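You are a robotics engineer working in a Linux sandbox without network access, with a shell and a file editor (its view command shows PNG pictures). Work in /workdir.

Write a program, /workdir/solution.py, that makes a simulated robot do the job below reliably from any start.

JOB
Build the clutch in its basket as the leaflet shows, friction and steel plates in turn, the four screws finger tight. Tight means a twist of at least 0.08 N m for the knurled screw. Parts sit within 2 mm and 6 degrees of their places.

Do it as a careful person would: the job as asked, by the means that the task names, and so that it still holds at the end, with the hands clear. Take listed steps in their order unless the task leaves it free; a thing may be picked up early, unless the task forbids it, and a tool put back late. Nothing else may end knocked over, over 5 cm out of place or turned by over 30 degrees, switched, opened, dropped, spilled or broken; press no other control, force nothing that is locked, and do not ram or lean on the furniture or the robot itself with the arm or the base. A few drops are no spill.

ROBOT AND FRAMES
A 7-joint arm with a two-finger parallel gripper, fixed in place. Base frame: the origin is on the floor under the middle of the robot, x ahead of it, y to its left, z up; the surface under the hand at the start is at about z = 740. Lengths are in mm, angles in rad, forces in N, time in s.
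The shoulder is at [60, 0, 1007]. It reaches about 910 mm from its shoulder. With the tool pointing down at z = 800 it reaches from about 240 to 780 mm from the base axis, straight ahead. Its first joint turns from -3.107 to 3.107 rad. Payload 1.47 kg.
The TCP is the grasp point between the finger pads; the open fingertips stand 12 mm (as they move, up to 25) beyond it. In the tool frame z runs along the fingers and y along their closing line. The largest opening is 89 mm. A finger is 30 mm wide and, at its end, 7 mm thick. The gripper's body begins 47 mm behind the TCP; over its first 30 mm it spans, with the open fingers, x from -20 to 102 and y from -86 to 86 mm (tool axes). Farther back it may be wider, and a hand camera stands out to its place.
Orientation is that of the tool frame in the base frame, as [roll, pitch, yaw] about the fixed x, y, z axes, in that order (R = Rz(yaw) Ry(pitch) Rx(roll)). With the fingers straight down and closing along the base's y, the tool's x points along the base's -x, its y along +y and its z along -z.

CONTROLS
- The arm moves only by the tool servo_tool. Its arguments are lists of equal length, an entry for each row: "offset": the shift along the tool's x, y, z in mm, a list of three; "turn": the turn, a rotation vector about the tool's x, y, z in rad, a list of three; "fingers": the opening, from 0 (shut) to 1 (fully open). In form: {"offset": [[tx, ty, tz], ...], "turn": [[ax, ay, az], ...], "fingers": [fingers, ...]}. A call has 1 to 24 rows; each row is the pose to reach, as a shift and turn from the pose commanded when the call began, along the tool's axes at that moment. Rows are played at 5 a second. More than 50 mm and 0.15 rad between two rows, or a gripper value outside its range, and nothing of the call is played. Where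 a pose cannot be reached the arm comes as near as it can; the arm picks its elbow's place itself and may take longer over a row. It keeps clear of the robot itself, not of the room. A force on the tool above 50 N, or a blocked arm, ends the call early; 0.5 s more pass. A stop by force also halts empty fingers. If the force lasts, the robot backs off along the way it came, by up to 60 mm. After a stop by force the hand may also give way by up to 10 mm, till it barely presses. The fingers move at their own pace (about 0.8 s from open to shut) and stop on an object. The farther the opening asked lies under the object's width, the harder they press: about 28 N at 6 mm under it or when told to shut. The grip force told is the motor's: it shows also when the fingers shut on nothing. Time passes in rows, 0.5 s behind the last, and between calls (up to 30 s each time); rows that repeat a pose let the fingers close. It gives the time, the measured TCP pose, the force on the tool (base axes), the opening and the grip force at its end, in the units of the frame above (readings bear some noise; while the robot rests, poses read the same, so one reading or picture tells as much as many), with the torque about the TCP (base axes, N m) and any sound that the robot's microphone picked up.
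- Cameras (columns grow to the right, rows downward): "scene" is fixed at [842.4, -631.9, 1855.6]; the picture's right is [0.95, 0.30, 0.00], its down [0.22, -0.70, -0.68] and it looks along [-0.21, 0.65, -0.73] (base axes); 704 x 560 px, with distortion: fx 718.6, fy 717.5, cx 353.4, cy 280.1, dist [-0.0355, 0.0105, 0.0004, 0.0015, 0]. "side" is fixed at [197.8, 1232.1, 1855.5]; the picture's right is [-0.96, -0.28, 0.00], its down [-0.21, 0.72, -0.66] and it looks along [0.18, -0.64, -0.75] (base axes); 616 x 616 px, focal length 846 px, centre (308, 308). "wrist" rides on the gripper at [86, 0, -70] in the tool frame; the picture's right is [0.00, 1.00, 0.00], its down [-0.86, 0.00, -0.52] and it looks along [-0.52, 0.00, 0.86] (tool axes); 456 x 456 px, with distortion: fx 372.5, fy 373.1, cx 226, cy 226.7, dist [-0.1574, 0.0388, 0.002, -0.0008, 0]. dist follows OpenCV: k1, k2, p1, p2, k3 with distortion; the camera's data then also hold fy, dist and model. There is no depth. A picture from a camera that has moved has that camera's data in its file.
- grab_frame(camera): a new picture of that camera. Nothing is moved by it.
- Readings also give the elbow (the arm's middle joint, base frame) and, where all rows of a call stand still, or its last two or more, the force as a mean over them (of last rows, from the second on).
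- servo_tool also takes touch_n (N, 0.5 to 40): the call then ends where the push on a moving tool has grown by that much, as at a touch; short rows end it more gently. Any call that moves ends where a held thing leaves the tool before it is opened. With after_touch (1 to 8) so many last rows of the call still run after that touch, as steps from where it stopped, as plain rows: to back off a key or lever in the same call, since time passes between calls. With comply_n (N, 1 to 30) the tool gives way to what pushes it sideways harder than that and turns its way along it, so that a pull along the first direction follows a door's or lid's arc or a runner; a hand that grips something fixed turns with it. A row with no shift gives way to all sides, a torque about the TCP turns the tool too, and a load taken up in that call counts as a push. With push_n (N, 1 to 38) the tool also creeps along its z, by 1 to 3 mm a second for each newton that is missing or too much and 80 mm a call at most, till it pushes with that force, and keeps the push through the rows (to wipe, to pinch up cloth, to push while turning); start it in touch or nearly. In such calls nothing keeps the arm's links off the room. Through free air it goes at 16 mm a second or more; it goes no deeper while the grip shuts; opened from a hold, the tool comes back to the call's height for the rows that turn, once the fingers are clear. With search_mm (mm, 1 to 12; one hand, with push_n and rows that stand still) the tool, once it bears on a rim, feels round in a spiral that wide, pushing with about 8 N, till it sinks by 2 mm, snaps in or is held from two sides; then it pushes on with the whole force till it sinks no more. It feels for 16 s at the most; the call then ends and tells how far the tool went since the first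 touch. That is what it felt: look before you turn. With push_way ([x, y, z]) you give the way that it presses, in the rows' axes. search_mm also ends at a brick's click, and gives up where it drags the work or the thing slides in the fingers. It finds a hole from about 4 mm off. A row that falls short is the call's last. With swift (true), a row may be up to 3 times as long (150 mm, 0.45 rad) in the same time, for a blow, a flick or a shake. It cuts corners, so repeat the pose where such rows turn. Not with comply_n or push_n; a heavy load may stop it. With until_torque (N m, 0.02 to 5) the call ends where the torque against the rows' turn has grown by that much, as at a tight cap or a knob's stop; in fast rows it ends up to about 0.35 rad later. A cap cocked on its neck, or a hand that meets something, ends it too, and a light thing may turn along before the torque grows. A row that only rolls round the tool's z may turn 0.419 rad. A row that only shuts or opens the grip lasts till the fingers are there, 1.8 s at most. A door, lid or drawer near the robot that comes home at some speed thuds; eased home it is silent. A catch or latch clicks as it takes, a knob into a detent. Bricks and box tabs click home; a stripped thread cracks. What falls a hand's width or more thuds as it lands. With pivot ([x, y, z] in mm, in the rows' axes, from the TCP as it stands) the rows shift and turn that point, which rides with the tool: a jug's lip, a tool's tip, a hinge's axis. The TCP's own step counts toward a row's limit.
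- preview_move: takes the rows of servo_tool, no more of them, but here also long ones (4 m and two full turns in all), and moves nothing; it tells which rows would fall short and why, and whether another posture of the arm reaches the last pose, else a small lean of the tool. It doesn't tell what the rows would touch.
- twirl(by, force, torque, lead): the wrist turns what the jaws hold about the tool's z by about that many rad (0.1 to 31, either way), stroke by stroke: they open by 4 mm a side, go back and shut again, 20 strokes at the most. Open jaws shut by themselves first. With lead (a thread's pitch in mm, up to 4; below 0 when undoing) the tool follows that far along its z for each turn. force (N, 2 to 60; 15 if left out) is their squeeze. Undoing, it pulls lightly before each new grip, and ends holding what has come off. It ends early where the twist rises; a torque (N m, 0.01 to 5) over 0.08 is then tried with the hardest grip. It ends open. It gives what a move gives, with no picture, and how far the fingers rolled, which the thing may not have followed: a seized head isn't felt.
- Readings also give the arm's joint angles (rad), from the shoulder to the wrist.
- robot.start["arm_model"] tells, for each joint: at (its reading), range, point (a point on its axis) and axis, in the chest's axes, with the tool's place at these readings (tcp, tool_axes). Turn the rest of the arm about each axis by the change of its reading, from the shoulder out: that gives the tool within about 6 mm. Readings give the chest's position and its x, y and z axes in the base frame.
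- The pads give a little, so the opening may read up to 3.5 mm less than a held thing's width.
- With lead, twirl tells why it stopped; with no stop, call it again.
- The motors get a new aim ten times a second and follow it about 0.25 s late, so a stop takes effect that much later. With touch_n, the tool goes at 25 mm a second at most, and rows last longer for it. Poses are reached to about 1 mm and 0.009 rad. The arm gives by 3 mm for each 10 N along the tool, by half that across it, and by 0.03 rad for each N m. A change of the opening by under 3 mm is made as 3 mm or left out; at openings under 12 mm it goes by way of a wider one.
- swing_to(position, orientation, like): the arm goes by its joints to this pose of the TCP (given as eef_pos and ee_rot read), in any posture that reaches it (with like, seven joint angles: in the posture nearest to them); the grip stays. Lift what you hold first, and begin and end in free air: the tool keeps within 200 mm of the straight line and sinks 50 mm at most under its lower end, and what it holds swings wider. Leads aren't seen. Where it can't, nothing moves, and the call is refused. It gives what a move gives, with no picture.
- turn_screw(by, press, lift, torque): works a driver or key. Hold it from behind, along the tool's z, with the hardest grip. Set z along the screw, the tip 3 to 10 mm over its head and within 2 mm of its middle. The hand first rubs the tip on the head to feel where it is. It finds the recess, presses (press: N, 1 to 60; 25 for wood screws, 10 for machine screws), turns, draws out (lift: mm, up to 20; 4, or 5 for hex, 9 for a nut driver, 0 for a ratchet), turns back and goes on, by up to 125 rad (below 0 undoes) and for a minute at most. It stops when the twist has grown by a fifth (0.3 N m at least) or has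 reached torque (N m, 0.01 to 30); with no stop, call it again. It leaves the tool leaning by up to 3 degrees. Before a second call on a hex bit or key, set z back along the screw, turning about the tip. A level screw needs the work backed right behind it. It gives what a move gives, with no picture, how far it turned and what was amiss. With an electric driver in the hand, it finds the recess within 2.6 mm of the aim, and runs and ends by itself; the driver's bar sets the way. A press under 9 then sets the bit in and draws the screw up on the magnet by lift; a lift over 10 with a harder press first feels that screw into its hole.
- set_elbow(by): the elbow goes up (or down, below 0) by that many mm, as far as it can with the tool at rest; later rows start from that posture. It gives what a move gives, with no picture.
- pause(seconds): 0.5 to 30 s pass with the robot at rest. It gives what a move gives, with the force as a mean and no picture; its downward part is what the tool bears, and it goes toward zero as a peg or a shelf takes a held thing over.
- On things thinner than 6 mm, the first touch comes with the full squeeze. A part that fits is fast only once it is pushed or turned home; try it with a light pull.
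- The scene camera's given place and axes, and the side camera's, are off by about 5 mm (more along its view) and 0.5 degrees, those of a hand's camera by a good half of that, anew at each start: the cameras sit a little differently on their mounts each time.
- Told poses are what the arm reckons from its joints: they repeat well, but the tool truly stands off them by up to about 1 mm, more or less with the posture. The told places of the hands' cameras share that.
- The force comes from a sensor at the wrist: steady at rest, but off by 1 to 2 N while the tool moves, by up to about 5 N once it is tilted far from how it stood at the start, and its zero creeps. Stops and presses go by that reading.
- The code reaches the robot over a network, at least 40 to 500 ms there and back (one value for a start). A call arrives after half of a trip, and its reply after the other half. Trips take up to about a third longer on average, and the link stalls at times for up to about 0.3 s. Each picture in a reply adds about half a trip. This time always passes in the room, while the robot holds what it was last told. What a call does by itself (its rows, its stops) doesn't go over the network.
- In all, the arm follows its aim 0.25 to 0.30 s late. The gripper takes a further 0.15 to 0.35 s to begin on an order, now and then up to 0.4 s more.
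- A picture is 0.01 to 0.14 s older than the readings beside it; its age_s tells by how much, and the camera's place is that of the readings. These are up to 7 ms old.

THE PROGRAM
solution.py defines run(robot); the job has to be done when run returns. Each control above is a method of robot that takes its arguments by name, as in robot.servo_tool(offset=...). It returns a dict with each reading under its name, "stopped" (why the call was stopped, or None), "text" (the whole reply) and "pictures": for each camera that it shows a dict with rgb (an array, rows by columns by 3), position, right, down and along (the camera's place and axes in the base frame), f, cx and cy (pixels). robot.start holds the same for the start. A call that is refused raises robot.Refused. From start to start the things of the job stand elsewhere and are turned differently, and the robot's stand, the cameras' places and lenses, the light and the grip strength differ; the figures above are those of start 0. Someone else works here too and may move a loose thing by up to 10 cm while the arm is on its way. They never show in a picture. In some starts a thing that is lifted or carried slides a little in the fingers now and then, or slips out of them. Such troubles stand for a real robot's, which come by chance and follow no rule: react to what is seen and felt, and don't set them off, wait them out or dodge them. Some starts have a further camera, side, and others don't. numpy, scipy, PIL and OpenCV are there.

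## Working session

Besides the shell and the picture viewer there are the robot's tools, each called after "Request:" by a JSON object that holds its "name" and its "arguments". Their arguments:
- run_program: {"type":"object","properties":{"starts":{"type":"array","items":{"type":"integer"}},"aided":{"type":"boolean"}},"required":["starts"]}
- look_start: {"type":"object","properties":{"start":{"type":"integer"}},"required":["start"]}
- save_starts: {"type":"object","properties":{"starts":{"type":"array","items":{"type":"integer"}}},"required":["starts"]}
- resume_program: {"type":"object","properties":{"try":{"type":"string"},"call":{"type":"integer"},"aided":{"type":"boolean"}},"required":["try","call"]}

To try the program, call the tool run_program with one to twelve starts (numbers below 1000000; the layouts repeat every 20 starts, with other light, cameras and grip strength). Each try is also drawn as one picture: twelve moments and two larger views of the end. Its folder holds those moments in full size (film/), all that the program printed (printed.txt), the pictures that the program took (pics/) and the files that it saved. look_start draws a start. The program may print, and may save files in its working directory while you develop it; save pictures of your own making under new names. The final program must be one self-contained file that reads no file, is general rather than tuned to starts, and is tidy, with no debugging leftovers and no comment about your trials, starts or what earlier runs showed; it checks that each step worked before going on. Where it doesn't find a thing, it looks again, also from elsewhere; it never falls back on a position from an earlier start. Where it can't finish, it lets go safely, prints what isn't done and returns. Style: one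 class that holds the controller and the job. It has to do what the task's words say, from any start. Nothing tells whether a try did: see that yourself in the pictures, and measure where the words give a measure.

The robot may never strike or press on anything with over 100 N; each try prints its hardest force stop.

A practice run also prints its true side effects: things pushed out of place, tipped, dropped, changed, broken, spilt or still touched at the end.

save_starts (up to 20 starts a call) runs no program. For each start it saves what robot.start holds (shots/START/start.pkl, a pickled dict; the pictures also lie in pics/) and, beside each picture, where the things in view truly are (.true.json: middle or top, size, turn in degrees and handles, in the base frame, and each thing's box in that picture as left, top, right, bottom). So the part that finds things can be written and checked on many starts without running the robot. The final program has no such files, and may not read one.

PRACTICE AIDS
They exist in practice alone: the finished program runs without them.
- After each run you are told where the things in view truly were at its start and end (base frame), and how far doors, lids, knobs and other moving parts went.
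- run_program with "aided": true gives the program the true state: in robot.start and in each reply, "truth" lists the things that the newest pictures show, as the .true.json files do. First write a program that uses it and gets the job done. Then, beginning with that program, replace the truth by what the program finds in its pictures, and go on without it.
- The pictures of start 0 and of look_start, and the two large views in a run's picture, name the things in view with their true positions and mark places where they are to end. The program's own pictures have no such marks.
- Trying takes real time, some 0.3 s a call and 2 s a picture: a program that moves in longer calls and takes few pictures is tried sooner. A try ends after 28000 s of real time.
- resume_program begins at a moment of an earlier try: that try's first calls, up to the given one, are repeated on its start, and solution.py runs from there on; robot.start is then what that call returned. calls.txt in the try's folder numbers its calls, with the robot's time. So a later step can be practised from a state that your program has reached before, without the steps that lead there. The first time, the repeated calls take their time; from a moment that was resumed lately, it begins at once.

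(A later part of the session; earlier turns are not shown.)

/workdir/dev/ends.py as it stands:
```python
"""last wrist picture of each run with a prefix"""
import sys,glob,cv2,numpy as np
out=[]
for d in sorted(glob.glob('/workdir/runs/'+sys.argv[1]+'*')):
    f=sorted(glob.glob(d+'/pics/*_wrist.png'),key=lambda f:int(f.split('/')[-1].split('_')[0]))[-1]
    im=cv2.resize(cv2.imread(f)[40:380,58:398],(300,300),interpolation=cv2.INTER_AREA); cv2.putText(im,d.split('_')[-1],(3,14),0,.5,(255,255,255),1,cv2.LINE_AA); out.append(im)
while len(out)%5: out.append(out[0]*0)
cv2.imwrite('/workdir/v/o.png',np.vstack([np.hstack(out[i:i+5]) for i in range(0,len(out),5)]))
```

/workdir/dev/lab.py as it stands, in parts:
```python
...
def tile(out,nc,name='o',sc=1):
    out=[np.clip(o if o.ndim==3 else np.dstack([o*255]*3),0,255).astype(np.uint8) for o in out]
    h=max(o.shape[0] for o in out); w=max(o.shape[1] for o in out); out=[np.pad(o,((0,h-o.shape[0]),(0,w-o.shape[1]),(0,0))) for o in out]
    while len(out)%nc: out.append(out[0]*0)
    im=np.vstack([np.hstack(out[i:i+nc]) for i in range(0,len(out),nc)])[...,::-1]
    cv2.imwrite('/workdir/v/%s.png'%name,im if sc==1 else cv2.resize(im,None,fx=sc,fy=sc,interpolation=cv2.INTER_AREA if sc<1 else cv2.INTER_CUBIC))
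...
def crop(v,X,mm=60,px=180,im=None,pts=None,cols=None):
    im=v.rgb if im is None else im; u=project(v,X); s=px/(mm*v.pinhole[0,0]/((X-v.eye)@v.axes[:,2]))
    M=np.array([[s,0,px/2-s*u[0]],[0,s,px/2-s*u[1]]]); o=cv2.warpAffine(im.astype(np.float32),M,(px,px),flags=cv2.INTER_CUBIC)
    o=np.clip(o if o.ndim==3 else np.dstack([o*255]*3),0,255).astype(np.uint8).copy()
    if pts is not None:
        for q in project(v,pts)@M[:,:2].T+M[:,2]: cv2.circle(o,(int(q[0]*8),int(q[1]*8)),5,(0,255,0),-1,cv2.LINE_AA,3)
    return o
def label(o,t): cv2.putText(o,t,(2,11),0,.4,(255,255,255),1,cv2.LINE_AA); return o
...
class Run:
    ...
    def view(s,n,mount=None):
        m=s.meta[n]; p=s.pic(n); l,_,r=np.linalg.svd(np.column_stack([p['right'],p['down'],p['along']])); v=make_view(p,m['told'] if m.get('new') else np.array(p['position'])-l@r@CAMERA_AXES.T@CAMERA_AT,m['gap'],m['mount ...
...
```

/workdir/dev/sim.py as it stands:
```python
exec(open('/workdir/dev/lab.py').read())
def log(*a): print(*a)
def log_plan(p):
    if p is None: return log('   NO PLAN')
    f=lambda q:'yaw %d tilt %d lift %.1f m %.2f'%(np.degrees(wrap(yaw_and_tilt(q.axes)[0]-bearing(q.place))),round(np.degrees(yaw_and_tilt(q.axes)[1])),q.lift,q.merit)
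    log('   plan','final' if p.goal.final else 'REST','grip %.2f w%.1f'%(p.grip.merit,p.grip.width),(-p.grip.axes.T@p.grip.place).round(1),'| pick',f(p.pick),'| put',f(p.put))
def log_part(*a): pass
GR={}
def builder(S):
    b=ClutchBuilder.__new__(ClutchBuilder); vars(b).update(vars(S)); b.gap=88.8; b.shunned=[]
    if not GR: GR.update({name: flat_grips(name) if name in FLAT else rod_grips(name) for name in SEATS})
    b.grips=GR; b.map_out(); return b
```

Request:
{"name": "run_program", "arguments": {"starts": [80,81,83,84,86,87,88,89,90,91]}}

```text
start 80: the program ran to its end; ended at 2462 s after 1458 calls; force stops 0; side effects: none; picture: runs/043_start80/film.png
truly, at the start (base frame, mm): thrust washer middle [503.0, 457.0, 758.0], turned -45.0 degrees; clutch hub middle [473.0, 243.0, 761.0], turned -142.0 degrees; friction plate middle [184.0, 523.0, 757.0], turned -25.0 degrees; steel plate middle [694.0, 108.0, 757.0], turned -46.0 degrees; friction plate middle [283.0, 416.0, 757.0], turned -21.0 degrees; steel plate middle [795.0, 2.0, 757.0], turned -39.0 degrees; friction plate middle [299.0, 629.0, 757.0], turned -17.0 degrees; steel plate middle [908.0, 110.0, 757.0], turned -32.0 degrees; friction plate middle [397.0, 521.0, 757.0], turned -13.0 degrees; push pin middle [726.0, 386.0, 763.0], turned -107.0 degrees; thrust bearing middle [719.0, 317.0, 769.0], turned -45.0 degrees; pressure plate middle [807.0, 216.0, 761.0], turned -41.0 degrees; clutch spring middle [449.0, 345.0, 755.0], turned 54.0 degrees; clutch spring middle [562.0, 434.0, 765.0], turned 96.0 degrees; clutch spring middle [520.0, 292.0, 751.0], turned 139.0 degrees; clutch spring middle [360.0, 268.0, 755.0], turned 86.0 degrees
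truly, at the end (base frame, mm): thrust washer middle [587.0, 360.0, 786.0], turned -145.0 degrees; clutch hub middle [587.0, 360.0, 809.0], turned -133.0 degrees; friction plate middle [587.0, 361.0, 794.0], turned -134.0 degrees; steel plate middle [587.0, 360.0, 801.0], turned 46.0 degrees; friction plate middle [587.0, 361.0, 798.0], turned -89.0 degrees; steel plate middle [587.0, 360.0, 796.0], turned 46.0 degrees; friction plate middle [587.0, 361.0, 803.0], turned -89.0 degrees; steel plate middle [587.0, 360.0, 806.0], turned -44.0 degrees; friction plate middle [587.0, 361.0, 808.0], turned -89.0 degrees; push pin middle [587.0, 360.0, 812.0], turned -135.0 degrees; thrust bearing middle [586.0, 361.0, 810.0], turned -11.0 degrees; pressure plate middle [587.0, 361.0, 812.0], turned -43.0 degrees; clutch spring middle [614.0, 362.0, 814.0], turned 12.0 degrees; clutch spring middle [560.0, 359.0, 814.0], turned -174.0 degrees; clutch spring middle [586.0, 387.0, 814.0], turned -120.0 degrees; clutch spring middle [588.0, 334.0, 814.0], turned 131.0 degrees
The clutch is built and its four screws are tight.
calls 1457 clock 2461.4 real 3882 built 20 surveys 1

start 81: the program ran to its end; ended at 2760 s after 1488 calls; force stops 0; side effects: none; picture: runs/043_start81/film.png
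truly, at the start (base frame, mm): thrust washer middle [467.0, 351.0, 758.0], turned -45.0 degrees; clutch hub middle [428.0, 120.0, 761.0], turned -54.0 degrees; friction plate middle [147.0, 394.0, 757.0], turned -22.0 degrees; steel plate middle [604.0, -19.0, 757.0], turned -45.0 degrees; friction plate middle [250.0, 290.0, 757.0], turned -18.0 degrees; steel plate middle [707.0, -121.0, 757.0], turned -38.0 degrees; friction plate middle [257.0, 504.0, 757.0], turned -14.0 degrees; steel plate middle [817.0, -10.0, 757.0], turned -31.0 degrees; friction plate middle [361.0, 401.0, 757.0], turned -10.0 degrees; push pin middle [554.0, -113.0, 763.0], turned -59.0 degrees; thrust bearing middle [662.0, 188.0, 769.0], turned -46.0 degrees; pressure plate middle [713.0, 92.0, 761.0], turned -40.0 degrees; clutch spring middle [412.0, 243.0, 755.0], turned 151.0 degrees; clutch spring middle [345.0, 168.0, 749.0], turned 39.0 degrees; clutch spring middle [564.0, 175.0, 765.0], turned -99.0 degrees; clutch spring middle [650.0, 366.0, 755.0], turned 142.0 degrees
truly, at the end (base frame, mm): thrust washer middle [551.0, 255.0, 786.0], turned 19.0 degrees; clutch hub middle [551.0, 254.0, 809.0], turned -44.0 degrees; friction plate middle [552.0, 255.0, 794.0], turned -135.0 degrees; steel plate middle [551.0, 254.0, 801.0], turned 46.0 degrees; friction plate middle [552.0, 255.0, 798.0], turned -90.0 degrees; steel plate middle [551.0, 254.0, 796.0], turned 46.0 degrees; friction plate middle [552.0, 255.0, 808.0], turned -90.0 degrees; steel plate middle [551.0, 254.0, 806.0], turned 46.0 degrees; friction plate middle [552.0, 255.0, 803.0], turned -90.0 degrees; push pin middle [551.0, 255.0, 812.0], turned -44.0 degrees; thrust bearing middle [551.0, 255.0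, 810.0], turned -5.0 degrees; pressure plate middle [551.0, 254.0, 812.0], turned -43.0 degrees; clutch spring middle [552.0, 228.0, 814.0], turned -146.0 degrees; clutch spring middle [578.0, 255.0, 814.0], turned -4.0 degrees; clutch spring middle [525.0, 254.0, 814.0], turned -158.0 degrees; clutch spring middle [550.0, 282.0, 814.0], turned -123.0 degrees
The clutch is built and its four screws are tight.
calls 1487 clock 2759.4 real 4150 built 20 surveys 1

start 83: the program ran to its end; ended at 3268 s after 1915 calls; force stops 0; side effects: none; picture: runs/043_start83/film.png
truly, at the start (base frame, mm): thrust washer middle [503.0, 458.0, 758.0], turned -45.0 degrees; clutch hub middle [463.0, 222.0, 761.0], turned -171.0 degrees; friction plate middle [196.0, 507.0, 757.0], turned -22.0 degrees; steel plate middle [666.0, 32.0, 757.0], turned -40.0 degrees; friction plate middle [301.0, 406.0, 757.0], turned -18.0 degrees; steel plate middle [777.0, -63.0, 757.0], turned -33.0 degrees; friction plate middle [305.0, 619.0, 757.0], turned -14.0 degrees; steel plate middle [878.0, 56.0, 757.0], turned -26.0 degrees; friction plate middle [410.0, 518.0, 757.0], turned -10.0 degrees; push pin middle [726.0, 415.0, 763.0], turned 92.0 degrees; thrust bearing middle [794.0, 373.0, 769.0], turned -46.0 degrees; pressure plate middle [767.0, 151.0, 761.0], turned -35.0 degrees; clutch spring middle [468.0, 328.0, 749.0], turned -87.0 degrees; clutch spring middle [664.0, 429.0, 755.0], turned -159.0 degrees; clutch spring middle [390.0, 312.0, 763.0], turned -12.0 degrees; clutch spring middle [512.0, 415.0, 753.0], turned -150.0 degrees
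truly, at the end (base frame, mm): thrust washer middle [587.0, 361.0, 786.0], turned 30.0 degrees; clutch hub middle [587.0, 361.0, 809.0], turned 137.0 degrees; friction plate middle [587.0, 361.0, 794.0], turned -134.0 degrees; steel plate middle [587.0, 361.0, 796.0], turned 46.0 degrees; friction plate middle [587.0, 361.0, 798.0], turned -89.0 degrees; steel plate middle [587.0, 361.0, 801.0], turned 46.0 degrees; friction plate middle [587.0, 361.0, 803.0], turned -89.0 degrees; steel plate middle [587.0, 361.0, 806.0], turned 46.0 degrees; friction plate middle [587.0, 361.0, 808.0], turned -89.0 degrees; push pin middle [587.0, 361.0, 812.0], turned 154.0 degrees; thrust bearing middle [586.0, 360.0, 810.0], turned -26.0 degrees; pressure plate middle [587.0, 361.0, 812.0], turned -43.0 degrees; clutch spring middle [613.0, 362.0, 814.0], turned -146.0 degrees; clutch spring middle [586.0, 388.0, 814.0], turned -81.0 degrees; clutch spring middle [587.0, 334.0, 814.0], turned 36.0 degrees; clutch spring middle [560.0, 360.0, 814.0], turned -21.0 degrees
The clutch is built and its four screws are tight.
calls 1914 clock 3268.0 real 4453 built 20 surveys 4

start 84: the program ran to its end; ended at 2692 s after 1545 calls; force stops 0; side effects: none; picture: runs/043_start84/film.png
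truly, at the start (base frame, mm): thrust washer middle [467.0, 493.0, 758.0], turned -45.0 degrees; clutch hub middle [441.0, 284.0, 761.0], turned 46.0 degrees; friction plate middle [148.0, 545.0, 757.0], turned -22.0 degrees; steel plate middle [610.0, 122.0, 757.0], turned -44.0 degrees; friction plate middle [252.0, 443.0, 757.0], turned -18.0 degrees; steel plate middle [716.0, 21.0, 757.0], turned -37.0 degrees; friction plate middle [258.0, 656.0, 757.0], turned -14.0 degrees; steel plate middle [824.0, 134.0, 757.0], turned -30.0 degrees; friction plate middle [362.0, 554.0, 757.0], turned -10.0 degrees; push pin middle [793.0, 386.0, 763.0], turned 154.0 degrees; thrust bearing middle [674.0, 349.0, 769.0], turned -46.0 degrees; pressure plate middle [718.0, 235.0, 761.0], turned -39.0 degrees; clutch spring middle [503.0, 81.0, 755.0], turned 81.0 degrees; clutch spring middle [449.0, 418.0, 755.0], turned -61.0 degrees; clutch spring middle [381.0, 377.0, 763.0], turned 152.0 degrees; clutch spring middle [681.0, 431.0, 755.0], turned -62.0 degrees
truly, at the end (base frame, mm): thrust washer middle [552.0, 396.0, 786.0], turned -118.0 degrees; clutch hub middle [552.0, 396.0, 809.0], turned 46.0 degrees; friction plate middle [552.0, 396.0, 794.0], turned -134.0 degrees; steel plate middle [551.0, 396.0, 801.0], turned 46.0 degrees; friction plate middle [552.0, 396.0, 798.0], turned -89.0 degrees; steel plate middle [551.0, 396.0, 796.0], turned 46.0 degrees; friction plate middle [552.0, 396.0, 808.0], turned -89.0 degrees; friction plate middle [552.0, 396.0, 803.0], turned -89.0 degrees; push pin middle [552.0, 396.0, 812.0], turned 131.0 degrees; thrust bearing middle [552.0, 396.0, 810.0], turned -29.0 degrees; pressure plate middle [552.0, 396.0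, 812.0], turned -133.0 degrees; clutch spring middle [578.0, 397.0, 814.0], turned 76.0 degrees; clutch spring middle [552.0, 369.0, 814.0], turned 13.0 degrees; clutch spring middle [525.0, 396.0, 814.0], turned 122.0 degrees; clutch spring middle [551.0, 423.0, 814.0], turned 8.0 degrees; knurled screw middle [551.0, 423.0, 829.0], turned 137.0 degrees
The clutch is built and its four screws are tight.
calls 1543 clock 2692.0 real 4156 built 20 surveys 1

start 86: the program ran to its end; ended at 2177 s after 1362 calls; force stops 0; side effects: none; picture: runs/043_start86/film.png
truly, at the start (base frame, mm): thrust washer middle [364.0, 517.0, 758.0], turned -47.0 degrees; clutch hub middle [296.0, 280.0, 761.0], turned -27.0 degrees; friction plate middle [41.0, 588.0, 757.0], turned -17.0 degrees; steel plate middle [490.0, 148.0, 757.0], turned -49.0 degrees; friction plate middle [154.0, 496.0, 757.0], turned -13.0 degrees; steel plate middle [586.0, 38.0, 757.0], turned -42.0 degrees; friction plate middle [140.0, 709.0, 757.0], turned -9.0 degrees; steel plate middle [704.0, 140.0, 757.0], turned -35.0 degrees; friction plate middle [253.0, 617.0, 757.0], turned -5.0 degrees; push pin middle [706.0, 324.0, 763.0], turned 102.0 degrees; thrust bearing middle [547.0, 364.0, 769.0], turned -44.0 degrees; pressure plate middle [608.0, 251.0, 761.0], turned -44.0 degrees; clutch spring middle [352.0, 384.0, 755.0], turned 158.0 degrees; clutch spring middle [327.0, 462.0, 763.0], turned -79.0 degrees; clutch spring middle [194.0, 346.0, 763.0], turned -46.0 degrees; clutch spring middle [508.0, 525.0, 755.0], turned -100.0 degrees
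truly, at the end (base frame, mm): thrust washer middle [446.0, 431.0, 786.0], turned -132.0 degrees; clutch hub middle [445.0, 431.0, 809.0], turned 46.0 degrees; friction plate middle [445.0, 431.0, 794.0], turned -89.0 degrees; steel plate middle [445.0, 431.0, 801.0], turned 46.0 degrees; friction plate middle [445.0, 431.0, 798.0], turned -89.0 degrees; steel plate middle [445.0, 431.0, 796.0], turned 46.0 degrees; friction plate middle [445.0, 431.0, 803.0], turned -89.0 degrees; steel plate middle [445.0, 431.0, 806.0], turned 46.0 degrees; friction plate middle [446.0, 431.0, 808.0], turned -89.0 degrees; push pin middle [446.0, 431.0, 812.0], turned -169.0 degrees; thrust bearing middle [446.0, 431.0, 810.0], turned -56.0 degrees; pressure plate middle [445.0, 431.0, 812.0], turned -43.0 degrees; clutch spring middle [444.0, 458.0, 814.0], turned -168.0 degrees; clutch spring middle [446.0, 404.0, 814.0], turned -48.0 degrees; clutch spring middle [418.0, 430.0, 814.0], turned -121.0 degrees; clutch spring middle [472.0, 432.0, 814.0], turned -129.0 degrees
The clutch is built and its four screws are tight.
calls 1362 clock 2176.5 real 3646 built 20 surveys 1

start 87: the program ran to its end; ended at 2485 s after 1418 calls; force stops 0; side effects: none; picture: runs/043_start87/film.png
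truly, at the start (base frame, mm): thrust washer middle [538.0, 351.0, 758.0], turned -45.0 degrees; clutch hub middle [485.0, 146.0, 761.0], turned -41.0 degrees; friction plate middle [232.0, 417.0, 757.0], turned -26.0 degrees; steel plate middle [672.0, -28.0, 757.0], turned -45.0 degrees; friction plate middle [329.0, 308.0, 757.0], turned -22.0 degrees; steel plate middle [776.0, -131.0, 757.0], turned -38.0 degrees; friction plate middle [349.0, 521.0, 757.0], turned -18.0 degrees; steel plate middle [886.0, -21.0, 757.0], turned -31.0 degrees; friction plate middle [446.0, 412.0, 757.0], turned -14.0 degrees; push pin middle [646.0, 156.0, 763.0], turned -69.0 degrees; thrust bearing middle [741.0, 192.0, 769.0], turned -45.0 degrees; pressure plate middle [783.0, 83.0, 761.0], turned -40.0 degrees; clutch spring middle [513.0, 243.0, 755.0], turned 144.0 degrees; clutch spring middle [439.0, 70.0, 755.0], turned 26.0 degrees; clutch spring middle [696.0, 279.0, 765.0], turned -29.0 degrees; clutch spring middle [390.0, 137.0, 749.0], turned -24.0 degrees
truly, at the end (base frame, mm): thrust washer middle [622.0, 254.0, 786.0], turned 30.0 degrees; clutch hub middle [622.0, 255.0, 809.0], turned -43.0 degrees; friction plate middle [622.0, 255.0, 798.0], turned -135.0 degrees; steel plate middle [622.0, 255.0, 801.0], turned 46.0 degrees; friction plate middle [622.0, 255.0, 794.0], turned -90.0 degrees; steel plate middle [622.0, 255.0, 796.0], turned 46.0 degrees; friction plate middle [622.0, 255.0, 803.0], turned -90.0 degrees; steel plate middle [622.0, 255.0, 806.0], turned 46.0 degrees; friction plate middle [622.0, 255.0, 808.0], turned -90.0 degrees; push pin middle [623.0, 254.0, 812.0], turned -47.0 degrees; thrust bearing middle [623.0, 254.0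, 810.0], turned -9.0 degrees; pressure plate middle [622.0, 255.0, 812.0], turned -43.0 degrees; clutch spring middle [595.0, 254.0, 814.0], turned 116.0 degrees; clutch spring middle [621.0, 282.0, 814.0], turned 91.0 degrees; clutch spring middle [623.0, 228.0, 814.0], turned -106.0 degrees; clutch spring middle [649.0, 255.0, 814.0], turned 179.0 degrees
The clutch is built and its four screws are tight.
calls 1417 clock 2484.6 real 3890 built 20 surveys 1

start 88: the program ran to its end; ended at 2939 s after 1535 calls; force stops 0; side effects: none; picture: runs/043_start88/film.png
truly, at the start (base frame, mm): thrust washer middle [503.0, 458.0, 758.0], turned -45.0 degrees; clutch hub middle [462.0, 230.0, 761.0], turned -46.0 degrees; friction plate middle [179.0, 542.0, 757.0], turned -29.0 degrees; steel plate middle [688.0, 114.0, 757.0], turned -44.0 degrees; friction plate middle [270.0, 428.0, 757.0], turned -25.0 degrees; steel plate middle [793.0, 12.0, 757.0], turned -37.0 degrees; friction plate middle [300.0, 640.0, 757.0], turned -21.0 degrees; steel plate middle [902.0, 124.0, 757.0], turned -30.0 degrees; friction plate middle [392.0, 526.0, 757.0], turned -17.0 degrees; push pin middle [634.0, 495.0, 763.0], turned -10.0 degrees; thrust bearing middle [706.0, 298.0, 769.0], turned -45.0 degrees; pressure plate middle [797.0, 226.0, 761.0], turned -39.0 degrees; clutch spring middle [321.0, 249.0, 755.0], turned 116.0 degrees; clutch spring middle [558.0, 462.0, 753.0], turned 42.0 degrees; clutch spring middle [422.0, 149.0, 755.0], turned 19.0 degrees; clutch spring middle [650.0, 439.0, 748.0], turned -45.0 degrees
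truly, at the end (base frame, mm): thrust washer middle [586.0, 361.0, 786.0], turned 23.0 degrees; clutch hub middle [587.0, 360.0, 809.0], turned -44.0 degrees; friction plate middle [587.0, 361.0, 798.0], turned -135.0 degrees; steel plate middle [587.0, 361.0, 801.0], turned 46.0 degrees; friction plate middle [587.0, 361.0, 794.0], turned -90.0 degrees; steel plate middle [587.0, 361.0, 796.0], turned 46.0 degrees; friction plate middle [587.0, 361.0, 808.0], turned -90.0 degrees; steel plate middle [587.0, 361.0, 806.0], turned -44.0 degrees; friction plate middle [587.0, 361.0, 803.0], turned -90.0 degrees; push pin middle [587.0, 361.0, 812.0], turned -48.0 degrees; thrust bearing middle [587.0, 361.0, 810.0], turned -31.0 degrees; pressure plate middle [587.0, 361.0, 812.0], turned -44.0 degrees; clutch spring middle [587.0, 334.0, 814.0], turned 165.0 degrees; clutch spring middle [560.0, 360.0, 814.0], turned -86.0 degrees; clutch spring middle [586.0, 388.0, 814.0], turned 98.0 degrees; clutch spring middle [614.0, 361.0, 814.0], turned 19.0 degrees
The clutch is built and its four screws are tight.
calls 1531 clock 2939.0 real 4191 built 20 surveys 1

start 89: the program ran to its end; ended at 2750 s after 1425 calls; force stops 0; side effects: none; picture: runs/043_start89/film.png
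truly, at the start (base frame, mm): thrust washer middle [396.0, 422.0, 758.0], turned -45.0 degrees; clutch hub middle [366.0, 193.0, 761.0], turned -67.0 degrees; friction plate middle [78.0, 499.0, 757.0], turned -27.0 degrees; steel plate middle [531.0, 43.0, 757.0], turned -45.0 degrees; friction plate middle [174.0, 389.0, 757.0], turned -23.0 degrees; steel plate middle [634.0, -60.0, 757.0], turned -38.0 degrees; friction plate middle [196.0, 601.0, 757.0], turned -19.0 degrees; steel plate middle [745.0, 50.0, 757.0], turned -31.0 degrees; friction plate middle [291.0, 491.0, 757.0], turned -15.0 degrees; push pin middle [674.0, 281.0, 763.0], turned -15.0 degrees; thrust bearing middle [600.0, 263.0, 769.0], turned -45.0 degrees; pressure plate middle [641.0, 153.0, 761.0], turned -40.0 degrees; clutch spring middle [264.0, 279.0, 763.0], turned -106.0 degrees; clutch spring middle [543.0, 261.0, 757.0], turned 19.0 degrees; clutch spring middle [422.0, 399.0, 753.0], turned 70.0 degrees; clutch spring middle [566.0, 450.0, 755.0], turned -140.0 degrees
truly, at the end (base frame, mm): thrust washer middle [480.0, 325.0, 786.0], turned -157.0 degrees; clutch hub middle [481.0, 325.0, 809.0], turned -134.0 degrees; friction plate middle [481.0, 325.0, 794.0], turned -134.0 degrees; steel plate middle [481.0, 325.0, 801.0], turned 46.0 degrees; friction plate middle [481.0, 325.0, 798.0], turned -89.0 degrees; steel plate middle [481.0, 325.0, 796.0], turned 46.0 degrees; friction plate middle [481.0, 325.0, 808.0], turned -89.0 degrees; steel plate middle [481.0, 325.0, 806.0], turned 46.0 degrees; friction plate middle [481.0, 325.0, 803.0], turned -89.0 degrees; push pin middle [481.0, 325.0, 812.0], turned -78.0 degrees; thrust bearing middle [481.0, 325.0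, 810.0], turned -18.0 degrees; pressure plate middle [481.0, 325.0, 812.0], turned -43.0 degrees; clutch spring middle [480.0, 352.0, 814.0], turned -75.0 degrees; clutch spring middle [481.0, 299.0, 814.0], turned -167.0 degrees; clutch spring middle [454.0, 325.0, 814.0], turned -98.0 degrees; clutch spring middle [507.0, 326.0, 814.0], turned -122.0 degrees
The clutch is built and its four screws are tight.
calls 1424 clock 2750.1 real 4248 built 20 surveys 1

start 90: the program ran to its end; ended at 2546 s after 1519 calls; force stops 0; side effects: none; picture: runs/043_start90/film.png
truly, at the start (base frame, mm): thrust washer middle [397.0, 422.0, 758.0], turned -45.0 degrees; clutch hub middle [368.0, 210.0, 761.0], turned 45.0 degrees; friction plate middle [71.0, 480.0, 757.0], turned -15.0 degrees; steel plate middle [528.0, 15.0, 757.0], turned -41.0 degrees; friction plate middle [186.0, 390.0, 757.0], turned -11.0 degrees; steel plate middle [638.0, -81.0, 757.0], turned -34.0 degrees; friction plate middle [166.0, 603.0, 757.0], turned -7.0 degrees; steel plate middle [740.0, 36.0, 757.0], turned -27.0 degrees; friction plate middle [281.0, 514.0, 757.0], turned -3.0 degrees; push pin middle [591.0, 327.0, 763.0], turned 39.0 degrees; thrust bearing middle [600.0, 263.0, 769.0], turned -45.0 degrees; pressure plate middle [630.0, 132.0, 761.0], turned -36.0 degrees; clutch spring middle [278.0, 178.0, 755.0], turned 72.0 degrees; clutch spring middle [472.0, 206.0, 748.0], turned -11.0 degrees; clutch spring middle [408.0, 266.0, 750.0], turned 149.0 degrees; clutch spring middle [258.0, 219.0, 755.0], turned -14.0 degrees
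truly, at the end (base frame, mm): thrust washer middle [481.0, 325.0, 786.0], turned -136.0 degrees; clutch hub middle [481.0, 325.0, 809.0], turned 45.0 degrees; friction plate middle [481.0, 325.0, 794.0], turned -135.0 degrees; steel plate middle [481.0, 325.0, 801.0], turned 45.0 degrees; friction plate middle [481.0, 325.0, 798.0], turned -90.0 degrees; steel plate middle [481.0, 325.0, 796.0], turned 46.0 degrees; friction plate middle [481.0, 325.0, 808.0], turned -90.0 degrees; steel plate middle [481.0, 325.0, 806.0], turned 46.0 degrees; friction plate middle [481.0, 325.0, 803.0], turned -90.0 degrees; push pin middle [481.0, 325.0, 812.0], turned 15.0 degrees; thrust bearing middle [481.0, 325.0, 810.0], turned -16.0 degrees; pressure plate middle [481.0, 325.0, 812.0], turned -44.0 degrees; clutch spring middle [454.0, 325.0, 814.0], turned 32.0 degrees; clutch spring middle [507.0, 326.0, 814.0], turned -35.0 degrees; clutch spring middle [481.0, 298.0, 814.0], turned 10.0 degrees; clutch spring middle [480.0, 352.0, 814.0], turned 36.0 degrees
The clutch is built and its four screws are tight.
calls 1514 clock 2546.2 real 4009 built 20 surveys 1

start 91: the program ran to its end; ended at 2745 s after 1428 calls; force stops 0; side effects: none; picture: runs/043_start91/film.png
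truly, at the start (base frame, mm): thrust washer middle [432.0, 528.0, 758.0], turned -45.0 degrees; clutch hub middle [395.0, 305.0, 761.0], turned -44.0 degrees; friction plate middle [119.0, 592.0, 757.0], turned -25.0 degrees; steel plate middle [603.0, 123.0, 757.0], turned -39.0 degrees; friction plate middle [218.0, 484.0, 757.0], turned -21.0 degrees; steel plate middle [715.0, 30.0, 757.0], turned -32.0 degrees; friction plate middle [234.0, 697.0, 757.0], turned -17.0 degrees; steel plate middle [814.0, 151.0, 757.0], turned -25.0 degrees; friction plate middle [333.0, 589.0, 757.0], turned -13.0 degrees; push pin middle [660.0, 470.0, 763.0], turned -4.0 degrees; thrust bearing middle [678.0, 377.0, 769.0], turned -44.0 degrees; pressure plate middle [721.0, 269.0, 761.0], turned -44.0 degrees; clutch spring middle [248.0, 343.0, 755.0], turned -125.0 degrees; clutch spring middle [476.0, 521.0, 753.0], turned -13.0 degrees; clutch spring middle [424.0, 384.0, 749.0], turned 127.0 degrees; clutch spring middle [435.0, 451.0, 765.0], turned 96.0 degrees
truly, at the end (base frame, mm): thrust washer middle [516.0, 431.0, 786.0], turned 36.0 degrees; clutch hub middle [516.0, 431.0, 809.0], turned -44.0 degrees; friction plate middle [516.0, 431.0, 794.0], turned -89.0 degrees; steel plate middle [516.0, 431.0, 796.0], turned 46.0 degrees; friction plate middle [516.0, 431.0, 798.0], turned -89.0 degrees; steel plate middle [516.0, 431.0, 801.0], turned 46.0 degrees; friction plate middle [516.0, 431.0, 808.0], turned -89.0 degrees; steel plate middle [516.0, 431.0, 806.0], turned 46.0 degrees; friction plate middle [516.0, 431.0, 803.0], turned -89.0 degrees; push pin middle [516.0, 431.0, 812.0], turned -45.0 degrees; thrust bearing middle [516.0, 432.0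, 810.0], turned -33.0 degrees; pressure plate middle [516.0, 431.0, 812.0], turned -44.0 degrees; clutch spring middle [515.0, 458.0, 814.0], turned -94.0 degrees; clutch spring middle [517.0, 405.0, 814.0], turned -20.0 degrees; clutch spring middle [543.0, 432.0, 814.0], turned 45.0 degrees; clutch spring middle [490.0, 431.0, 814.0], turned 142.0 degrees
The clutch is built and its four screws are tight.
calls 1426 clock 2745.2 real 4056 built 20 surveys 1
```

```bash
cd /workdir; cp dev/final_b.py solution.py; W=170 python3 dev/att.py 043_ | head -120; python3 dev/ends.py 043_
```

```text
## 043_start80
276 steel (795 2 756 a1.0 m0.85) f g-0.40 w73.2 -39/12>10/12 hold[2, 0, -5] r0 m0.82 g77.9 OK0.46
1292 screw (510 380 758 a-0.1 m0.67) R g-1.50 w10.0 -115/30>-9/0 hold[0, 0, 3] r0 m0.67 g10.1
## 043_start81
148 washer (467 350 758 a1.0 m0.94) f g0.00 w37.8 -85/0>2/0 hold[-1, 0, 0] r4 m0.89 g38.1 put9.2 srch[0.23 hold[0, 0, 0] r5 m0.48 g38.1 put7.0 srch[-0.05 OK0.77
804 screw (596 338 751 a-1.0 m0.71) R g-0.26 w4.9 -93/70>-28/-10 !left LOST look_about (615 318 748 a-0.1 m0.53)
## 043_start83
764 spring (512 414 753 a0.3 m0.76) f g-0.35 w16.6 -92/44>67/-30 NOTSEAT[0.2, -0.2, -0.0]/0.38/1.0
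1305 screw (596 448 758 a-0.1 m0.65) R g-1.50 w10.0 -168/0>9/0 LL0.5/0.11
1319 screw (597 448 758 a-0.1 m0.59) R g-1.39 w10.0 -168/0>9/0 LL0.6/0.25
1333 screw (600 444 761 a-1.0 m0.47) R g-0.38 w4.9 35/0>77/70 pk0.3/0.0
1395 screw (479 254 748 a-0.1 m0.30) look_about (481 26 787 a-0.1 m-0.12) (253 264 761 a-0.2 m0.03) (283 228 792 a-0.1 m-0.04) (469 253 751 a-1.0 m0.36) (478 41 763 a-0.2
## 043_start84
161 washer (467 493 758 a1.0 m0.95) f g-0.20 w37.8 80/12>6/12 hold[2, 0, -2] r6 m0.9 g37.5 OK0.78
603 pressu (718 234 761 a1.0 m0.93) f g-0.40 w23.6 31/24>6/24 !left hold[-1, -1, 5] r2 m0.28 g11.9 LOST look_about
638 pressu (726 236 761 a1.0 m0.91) f g-0.20 w23.6 -13/12>-38/12 !left LOST look_about
1469 fasten at-0.3 ran4 at0.4 tw7F tw8T OK0.94
## 043_start86
1217 screw (359 331 748 a-0.1 m0.64) f g-0.09 w16.2 -108/-3>45/90 put4.1 put6.1 OK0.88
## 043_start87
## 043_start88
149 washer (502 457 758 a1.0 m0.96) f g0.00 w37.8 -87/0>-4/0 put9.2 srch[-2.02 OK0.8
430 steel (901 123 756 a1.0 m0.76) f g-2.13 w73.2 31/54>-9/54 hold[1, 2, -4] r0 m0.58 g80.9 OK0.5
554 bearin (705 298 769 a1.0 m0.97) f g-0.40 w23.8 -4/24>10/24 hold[0, 0, 0] r13 m0.71 g23.9 OK0.59
678 spring (474 244 748 a0.0 m0.85) f g-0.03 w16.6 -30/-20>88/70 REF steer hold[-3, 0, 1] r0 m0.77 g16.7 OK0.7
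## 043_start89
149 washer (395 423 757 a1.0 m0.96) f g0.00 w37.8 87/0>-7/0 put7.1 srch[1.95 put10.6 srch[-0.63 OK0.77
399 fricti (291 491 756 a1.0 m0.83) f g0.00 w73.2 64/0>16/0 pk1.6/77.6 OK0.6
848 screw (377 215 748 a-0.1 m0.54) f g-0.09 w16.2 136/-3>56/90 put5.3 put6.6 OK0.9
## 043_start90
386 fricti (281 514 757 a1.0 m0.84) f g0.00 w73.2 74/0>16/0 pk1.6/77.2 hold[1, 0, -4] r0 m0.78 g77.2 OK0.6
547 bearin (600 263 770 a1.0 m0.98) f g-0.40 w23.8 0/24>7/24 hold[0, 0, 1] r10 m0.74 g23.9 OK0.54
1001 screw (378 65 750 a-1.0 m0.71) R g-0.26 w4.9 81/70>-28/-10 LL11.8/-0.43
1284 screw (375 65 762 a0.6 m-0.27) look_about REF (319 46 771 a-0.1 m-0.02) (357 25 756 a0.6 m-0.25) (162 225 760 a-0.5 m-0.03) (537 -147 773 a-0.4 m0.07) (386 -10 798 a
## 043_start91
381 fricti (333 588 757 a1.0 m0.84) f g0.00 w73.2 65/0>10/0 pk1.8/77.9 hold[0, 0, -4] r0 m0.74 g77.9 OK0.6
421 steel (814 149 757 a1.0 m0.74) f g-0.97 w73.2 -41/24>-3/24 hold[1, -2, -4] r1 m0.6 g78.7 OK0.47
464 fricti (235 696 757 a1.0 m0.85) f g0.00 w73.2 50/0>10/0 pk1.6/77.5 OK0.7
546 bearin (678 377 768 a1.0 m0.98) f g-0.40 w23.8 -1/24>1/24 hold[2, 0, -2] r2 m0.66 g23.6 OK0.63
621 spring (424 383 749 a0.0 m0.83) f g-0.06 w16.6 172/-20>79/70 hold[-3, 0, 1] r0 m0.75 g16.7 OK0.75
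```

```bash
cd /workdir; cmp solution.py dev/final_b.py && echo "solution.py = final_b"; python3 dev/ends.py 043_; for s in 81 88 89; do echo "# $s"; awk '/== washer/{p=1} /== hub/{p=0} p' runs/043_start$s/log.txt | grep -E "hold|reg|put |searched|inspect|last look|picked" | cut -c1-120; done; for s in 86:1217 89:848; do echo "# $s"; awk -v n=${s#*:} '$1>n && $1<n+75' runs/043_start${s%:*}/log.txt | grep -E "hold|post|   put |last look|picked" | cut -c1-100; done
```

```text
solution.py = final_b
# 81
 154    plan final grip 0.00 w37.8 [ 0.   0.  21.5] | pick yaw -85 tilt 0 lift 0.0 m 0.84 | put yaw 2 tilt 0 lift 4.5 m 
 158    last look [-0.41  0.1   0.  ] 0.96
 166    picked 0.4 38.1 37.8 [-0.2, -0.6, 0.3] 27.7 
 173    hold [-0.98  0.01 -0.07] [ 0.3 -1.7  4.7] 0.89 38.1
 173    reg [ 0.26 -0.02 -0.03] 0.07 0.66
 182    put 9.2 [1.13 0.74 9.21] [-0.5, -0.4, 0.4] stopped in row 3: the force on the tool changed by as much a
 183    searched [0.23 0.54 5.61] stopped in row 2: it sank and bears again, or is held from t
 186    hold [ 0.35 -0.06  0.02] [ 0.8 -3.3 -5.2] 0.48 38.1
 186    reg [-0.23 -0.14  0.03] 0.08 0.69
 192    put 7.0 [-0.65 -0.07  6.98] [0.1, -0.1, 0.1] stopped in row 6: the force on the tool changed by as much a
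 193    searched [-0.05  0.13 -1.32] 
 202    reg [-0.2   0.15 -0.14] 0.01 0.69
 202    reg [-0.15 -0.3  -0.09] -0.04 0.68
 202    inspect [-0.28  0.62 -0.19] 0.77 0.8
# 88
 157    plan final grip 0.00 w37.8 [ 0.   0.  21.5] | pick yaw -87 tilt 0 lift 0.0 m 0.84 | put yaw -4 tilt 0 lift 4.5 m
 162    last look [0.03 0.34 0.  ] 0.96
 171    picked -0.4 37.5 37.8 [0.3, -0.4, 0.3] 24.6 
 178    hold [-1.32 -0.29  1.02] [ 0.2 -1.3  0.8] 0.91 37.5
 178    reg [ 0.12  0.11 -0.18] 0.06 0.65
 186    put 9.2 [-0.52 -0.47  9.2 ] [-2.6, -3.3, 1.7] stopped in row 2: the force on the tool changed by as much a
 187    searched [-2.02 -0.27 -2.1 ] 
 196    reg [ 0.14  0.06 -0.28] 0.08 0.72
 196    reg [-0.29 -0.24  0.28] -0.18 0.67
 196    inspect [-0.6  -0.02  0.03] 0.8 0.79
# 89
 155    plan final grip 0.00 w37.8 [ 0.   0.  21.5] | pick yaw 87 tilt 0 lift 0.0 m 0.84 | put yaw -7 tilt 0 lift 4.5 m 
 159    last look [ 0.96 -0.59 -0.  ] 0.92
 166    picked 0.5 37.6 37.8 [-0.4, 0.3, -0.2] 27.0 
 173    hold [-0.75 -0.04  0.5 ] [-0.5 -1.5  0.8] 0.88 37.6
 173    reg [-0.14 -0.01 -0.03] 0.13 0.65
 184    put 7.1 [0.75 1.2  7.11] [0.1, -0.2, 0.3] stopped in row 3: the force on the tool changed by as much a
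 185    searched [1.95 1.7  4.51] stopped in row 2: it sank and bears again, or is held from t
 188    hold [-0.25 -0.5  -0.7 ] [ 2.2 -1.3  1.8] 0.57 37.2
 188    reg [-0.01 -0.27  0.14] 0.17 0.67
 195    put 10.6 [-0.63  0.16 10.62] [-0.1, 0.7, -0.6] stopped in row 4: the force on the tool changed by as much a
 196    searched [-0.63  0.86 -1.48] stopped in row 2: it sank and bears again, or is held from t
 205    reg [ 0.12  0.19 -0.09] 0.06 0.69
 205    reg [-0.46 -0.38  0.23] -0.05 0.66
 205    inspect [-0.71  0.06  0.17] 0.77 0.79
# 86:1217
1230    last look [-0.   -0.58  0.  ] 0.71
1239    picked 0.3 16.5 16.2 [-0.3, 1.3, 1.7] 22.3 
1246    hold [-0.26  0.02 -0.29] [-0.  0. -0.] 0.73 16.5
1246    post [ 0.14 -0.17 -1.  ] 0.5
1256    put 4.1 [-0.18 -0.26  4.1 ] [0.1, 3.0, 0.4] stopped in row 3: the force on the tool changed 
1259    hold [-0.   -0.07 -0.  ] [-0.  0. -0.] 0.73 16.5
1259    post [-0.13 -0.19 -1.  ] 1.8
1269    put 6.1 [ 0.2  -0.01  6.08] [0.8, 3.2, 1.1] stopped in row 3: the force on the tool changed 
1272    hold [-0.02 -0.27 -0.02] [ 0.  0. -0.] 0.72 16.5
1272    post [-0.13 -0.13 -1.  ] -0.8
1281    put 1.4 [-0.15  0.6   1.38] [0.4, 2.6, 2.7] 
# 89:848
 861    last look [ 0.44 -0.15  0.  ] 0.69
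 868    picked -0.3 16.0 16.2 [-0.2, 0.7, 0.0] 20.7 
 875    hold [-0.49  0.22 -0.53] [-0. -0. -0.] 0.66 16.0
 875    post [-0.04  0.05 -1.  ] 0.5
 883    put 5.3 [ 0.22 -0.24  5.34] [0.3, 0.9, -0.1] stopped in row 3: the force on the tool changed
 886    hold [-0.6   0.11 -0.66] [ 0. -0. -0.] 0.67 16.0
 886    post [-0.08  0.04 -1.  ] 1.8
 896    put 6.6 [ 0.43 -0.06  6.65] [0.4, 1.2, 0.4] stopped in row 3: the force on the tool changed 
 899    hold [-0.  0.  0.] [-0. -0. -0.] 0.67 16.0
 899    post [-0.05  0.06 -1.  ] -0.8
 907    put 1.9 [ 0.48 -0.2   1.91] [-0.1, 1.0, 0.4] stopped in row 2: the force on the tool changed
```

View /workdir/v/o.png

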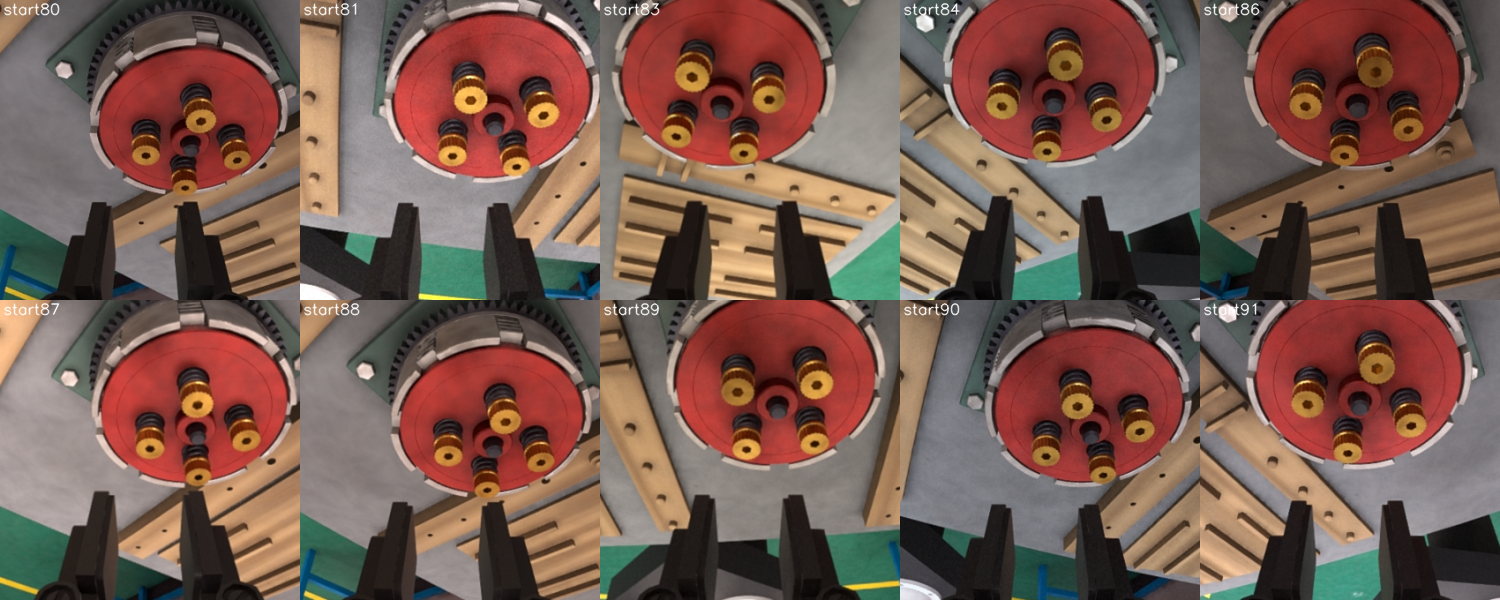

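```bash
cd /workdir; awk '$1>=1305' runs/043_start83/log.txt | grep -vE " reg |  flat|REFUSED" | cut -c1-200 | head -64; python3 - <<'EOF'
exec(open('/workdir/dev/sim.py').read())
R=Run('043_start83'); ns=[n for n in sorted(R.meta) if 1305<n<1350][:12]; X=np.array([597,447,757.])
tile([label(crop(R.view(n),X,90,255),str(n)) for n in ns],6)
EOF
```

```text
  lumps [('s', 724, 415, 755, 1.0), ('s', 468, 327, 747, 0.99), ('s', 664, 430, 755, 0.99), ('s', 391, 310, 763, 0.96), ('s', 517, 412, 747, 0.91), ('s', 342, 178, 781, 0.74), ('s', 152, 381, 747, 0.7
1305    inspect [ 0.32 -0.   -0.23] 0.96 1.0
1305 == screw 19 clock 2246 real 3411
1315 fit screw [596.8 448.  758.6] [ 0.77 -0.63 -0.05] 0.65 
1315    plan REST grip -1.50 w10.0 [12.   5.5 28.2] | pick yaw -168 tilt 0 lift 0.0 m 0.88 | put yaw 9 tilt 0 lift 0.0 m 0.99
1319    last look [-0.29  0.35  0.  ] 0.11
1319 == screw 19 clock 2272 real 3436
1329 fit screw [597.1 448.  758.7] [ 0.78 -0.62 -0.05] 0.59 
1329    plan REST grip -1.39 w10.0 [ 9.   5.5 28.2] | pick yaw -168 tilt 0 lift 0.0 m 0.08 | put yaw 9 tilt 0 lift 0.0 m 0.99
1333    last look [-0.58  0.01  0.  ] 0.25
1333 == screw 19 clock 2303 real 3460
1343 fit screw [600.9 444.8 761.6] [ 0.  0. -1.] 0.47 
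1343    plan REST grip -0.38 w4.9 [-12.    0.   26.6] | pick yaw 35 tilt 0 lift 0.0 m 0.98 | put yaw 77 tilt 70 lift 0.0 m 0.85
1347    last look [-0.89 -1.62  0.  ] 0.41
1356    picked 0.3 0.0 4.9 [1.0, -0.9, 4.2] 22.5 
1358 == screw 19 clock 2356 real 3510
1367 fit screw [593.8 446.4 758.3] [ 0.86 -0.51 -0.05] 0.62 
1367    plan REST grip -1.39 w10.0 [ 9.   5.5 28.2] | pick yaw -160 tilt 0 lift 0.0 m -0.61 | put yaw 9 tilt 0 lift 0.0 m 0.99
1380    picked 0.3 9.9 10.0 [1.2, -0.7, 0.6] 23.6 
1388    hold [-0.21 -0.1  -0.17] [0. 0. 0.] 0.66 9.9
1392    put 0.9 [ 0.28 -0.01  0.87] [0.6, -1.2, 2.8] 
1395 == screw 19 clock 2416 real 3564
1405 fit screw [479.7 254.6 748.3] [-0.66  0.75 -0.05] 0.3 
1405 look about [481.06 254.76 748.58]
  lumps [('s', 420, 142, 771, 0.81), ('s', 350, 197, 747, 0.45), ('s', 532, 327, 771, 0.4), ('s', 320, 211, 747, 0.39), ('s', 547, 309, 781, 0.38), ('s', 369, 172, 771, 0.37), ('s', 404, 125, 747, 0.3
1426 fit screw [481.   26.4 787. ] [ 0.53 -0.85 -0.05] -0.12 
1435 fit screw [253.1 264.1 761.7] [ 0.7  -0.67 -0.24] 0.03 
1444 fit screw [283.9 228.8 792.3] [ 0.46 -0.89 -0.05] -0.04 
1453 fit screw [469.9 253.6 751.5] [ 0.05 -0.24 -0.97] 0.36 
1462 fit screw [478.9  41.7 763.9] [ 0.44 -0.87 -0.21] 0.01 
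1471 fit screw [291.6 227.2 761.9] [0.65 0.65 0.38] -0.11 
1480 fit screw [427.7  84.7 786.3] [ 0.42 -0.91 -0.05] -0.02 
1490 fit screw [630.5 404.8 750.4] [ 0.38 -0.16  0.91] -0.15 
1553 survey 18 4 namespace(place=array([552.98, 626.23]), yaw=0.7369934570168051)
  lumps [('s', 889, 308, 747, 0.5), ('s', 637, 321, 771, 0.47), ('s', 644, 390, 771, 0.45), ('s', 622, 415, 771, 0.39), ('s', 648, 342, 771, 0.38), ('s', 526, 342, 771, 0.35), ('s', 616, 300, 781, 0.3
1562 fit screw [468.6 254.8 751.6] [ 0.16 -0.23 -0.96] 0.36 
1625 survey 18 4 namespace(place=array([552.98, 626.23]), yaw=0.7369934570168051)
  lumps [('s', 207, 312, 781, 0.76), ('s', 111, 407, 781, 0.61), ('s', 128, 391, 781, 0.45), ('s', 897, 312, 747, 0.44), ('s', 649, 381, 781, 0.39), ('s', 539, 313, 781, 0.35), ('s', 581, 297, 771, 0.
1640 fit screw [ 93.  448.7 753.5] [0.66 0.65 0.37] -0.15 
1649 fit screw [243.5 264.4 789.1] [ 0.43 -0.83 -0.34] -0.09 
1659 fit screw [ 67.1 474.5 762.7] [0.68 0.69 0.25] -0.16 
1675 fit screw [-16.3 524.3 771.4] [-0.68 -0.62  0.39] -0.09 
1685 fit screw [441.  101.  796.3] [0.71 0.7  0.07] -0.15 
1697 fit screw [ 16.8 484.7 777. ] [ 0.55 -0.84 -0.05] -0.11 
1707 fit screw [306.2 214.6 788.1] [ 0.06 -0.15  0.99] -0.24 
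1719 fit screw [176.1 346.6 758.3] [0.68 0.63 0.37] -0.17 
1729 fit screw [ 747.1 -243.4  767.3] [-0.88  0.44 -0.17] -0.08 
1738 fit screw [ 714.2 -195.3  773.7] [-0.58 -0.57 -0.58] 0.18 
1777 survey 10 4 namespace(place=array([552.98, 626.23]), yaw=0.7369934570168051)
  lumps [('s', 552, -4, 781, 0.89), ('s', 412, 108, 781, 0.69), ('s', 434, 126, 771, 0.64), ('s', 588, 296, 781, 0.51), ('s', 897, 311, 747, 0.46), ('s', 523, 355, 771, 0.43), ('s', 524, 380, 781, 0.4
1790 fit screw [472.9 249.1 748. ] [-0.61  0.79 -0.05] 0.48 
1799 fit screw [473.2 249.2 748.1] [-0.6   0.8  -0.05] 0.49 
1799    plan final grip -0.09 w16.2 [-14.5   0.   22. ] | pick yaw 93 tilt -3 lift 0.0 m 0.93 | put yaw 25 tilt 90 lift 0.0 m 0.84
1803    last look [ 0.14 -0.44  0.  ] 0.72
1812    picked 0.2 16.1 16.2 [1.4, -0.8, 0.8] 23.0 
1819    hold [-0.11  0.31 -0.12] [ 0. -0.  0.] 0.4 16.1
1819    post [-0.18 -1.77 -1.  ] 0.5
1825    put 0.8 [-0.04  0.5   0.85] [1.7, -0.5, 1.5] 
1835    inspect [ 0.25 -1.13  0.09] 0.91 1.0
1835 == fasten 20 clock 3095 real 4084
1847    at screw -0.7
1862    ran down 4 [559.4 359.7 862.5]
1873    at screw -0.3
1898 ! servo_tool stopped in row 5: the torque grew by the amount asked; the commanded pose is now the measured one
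```

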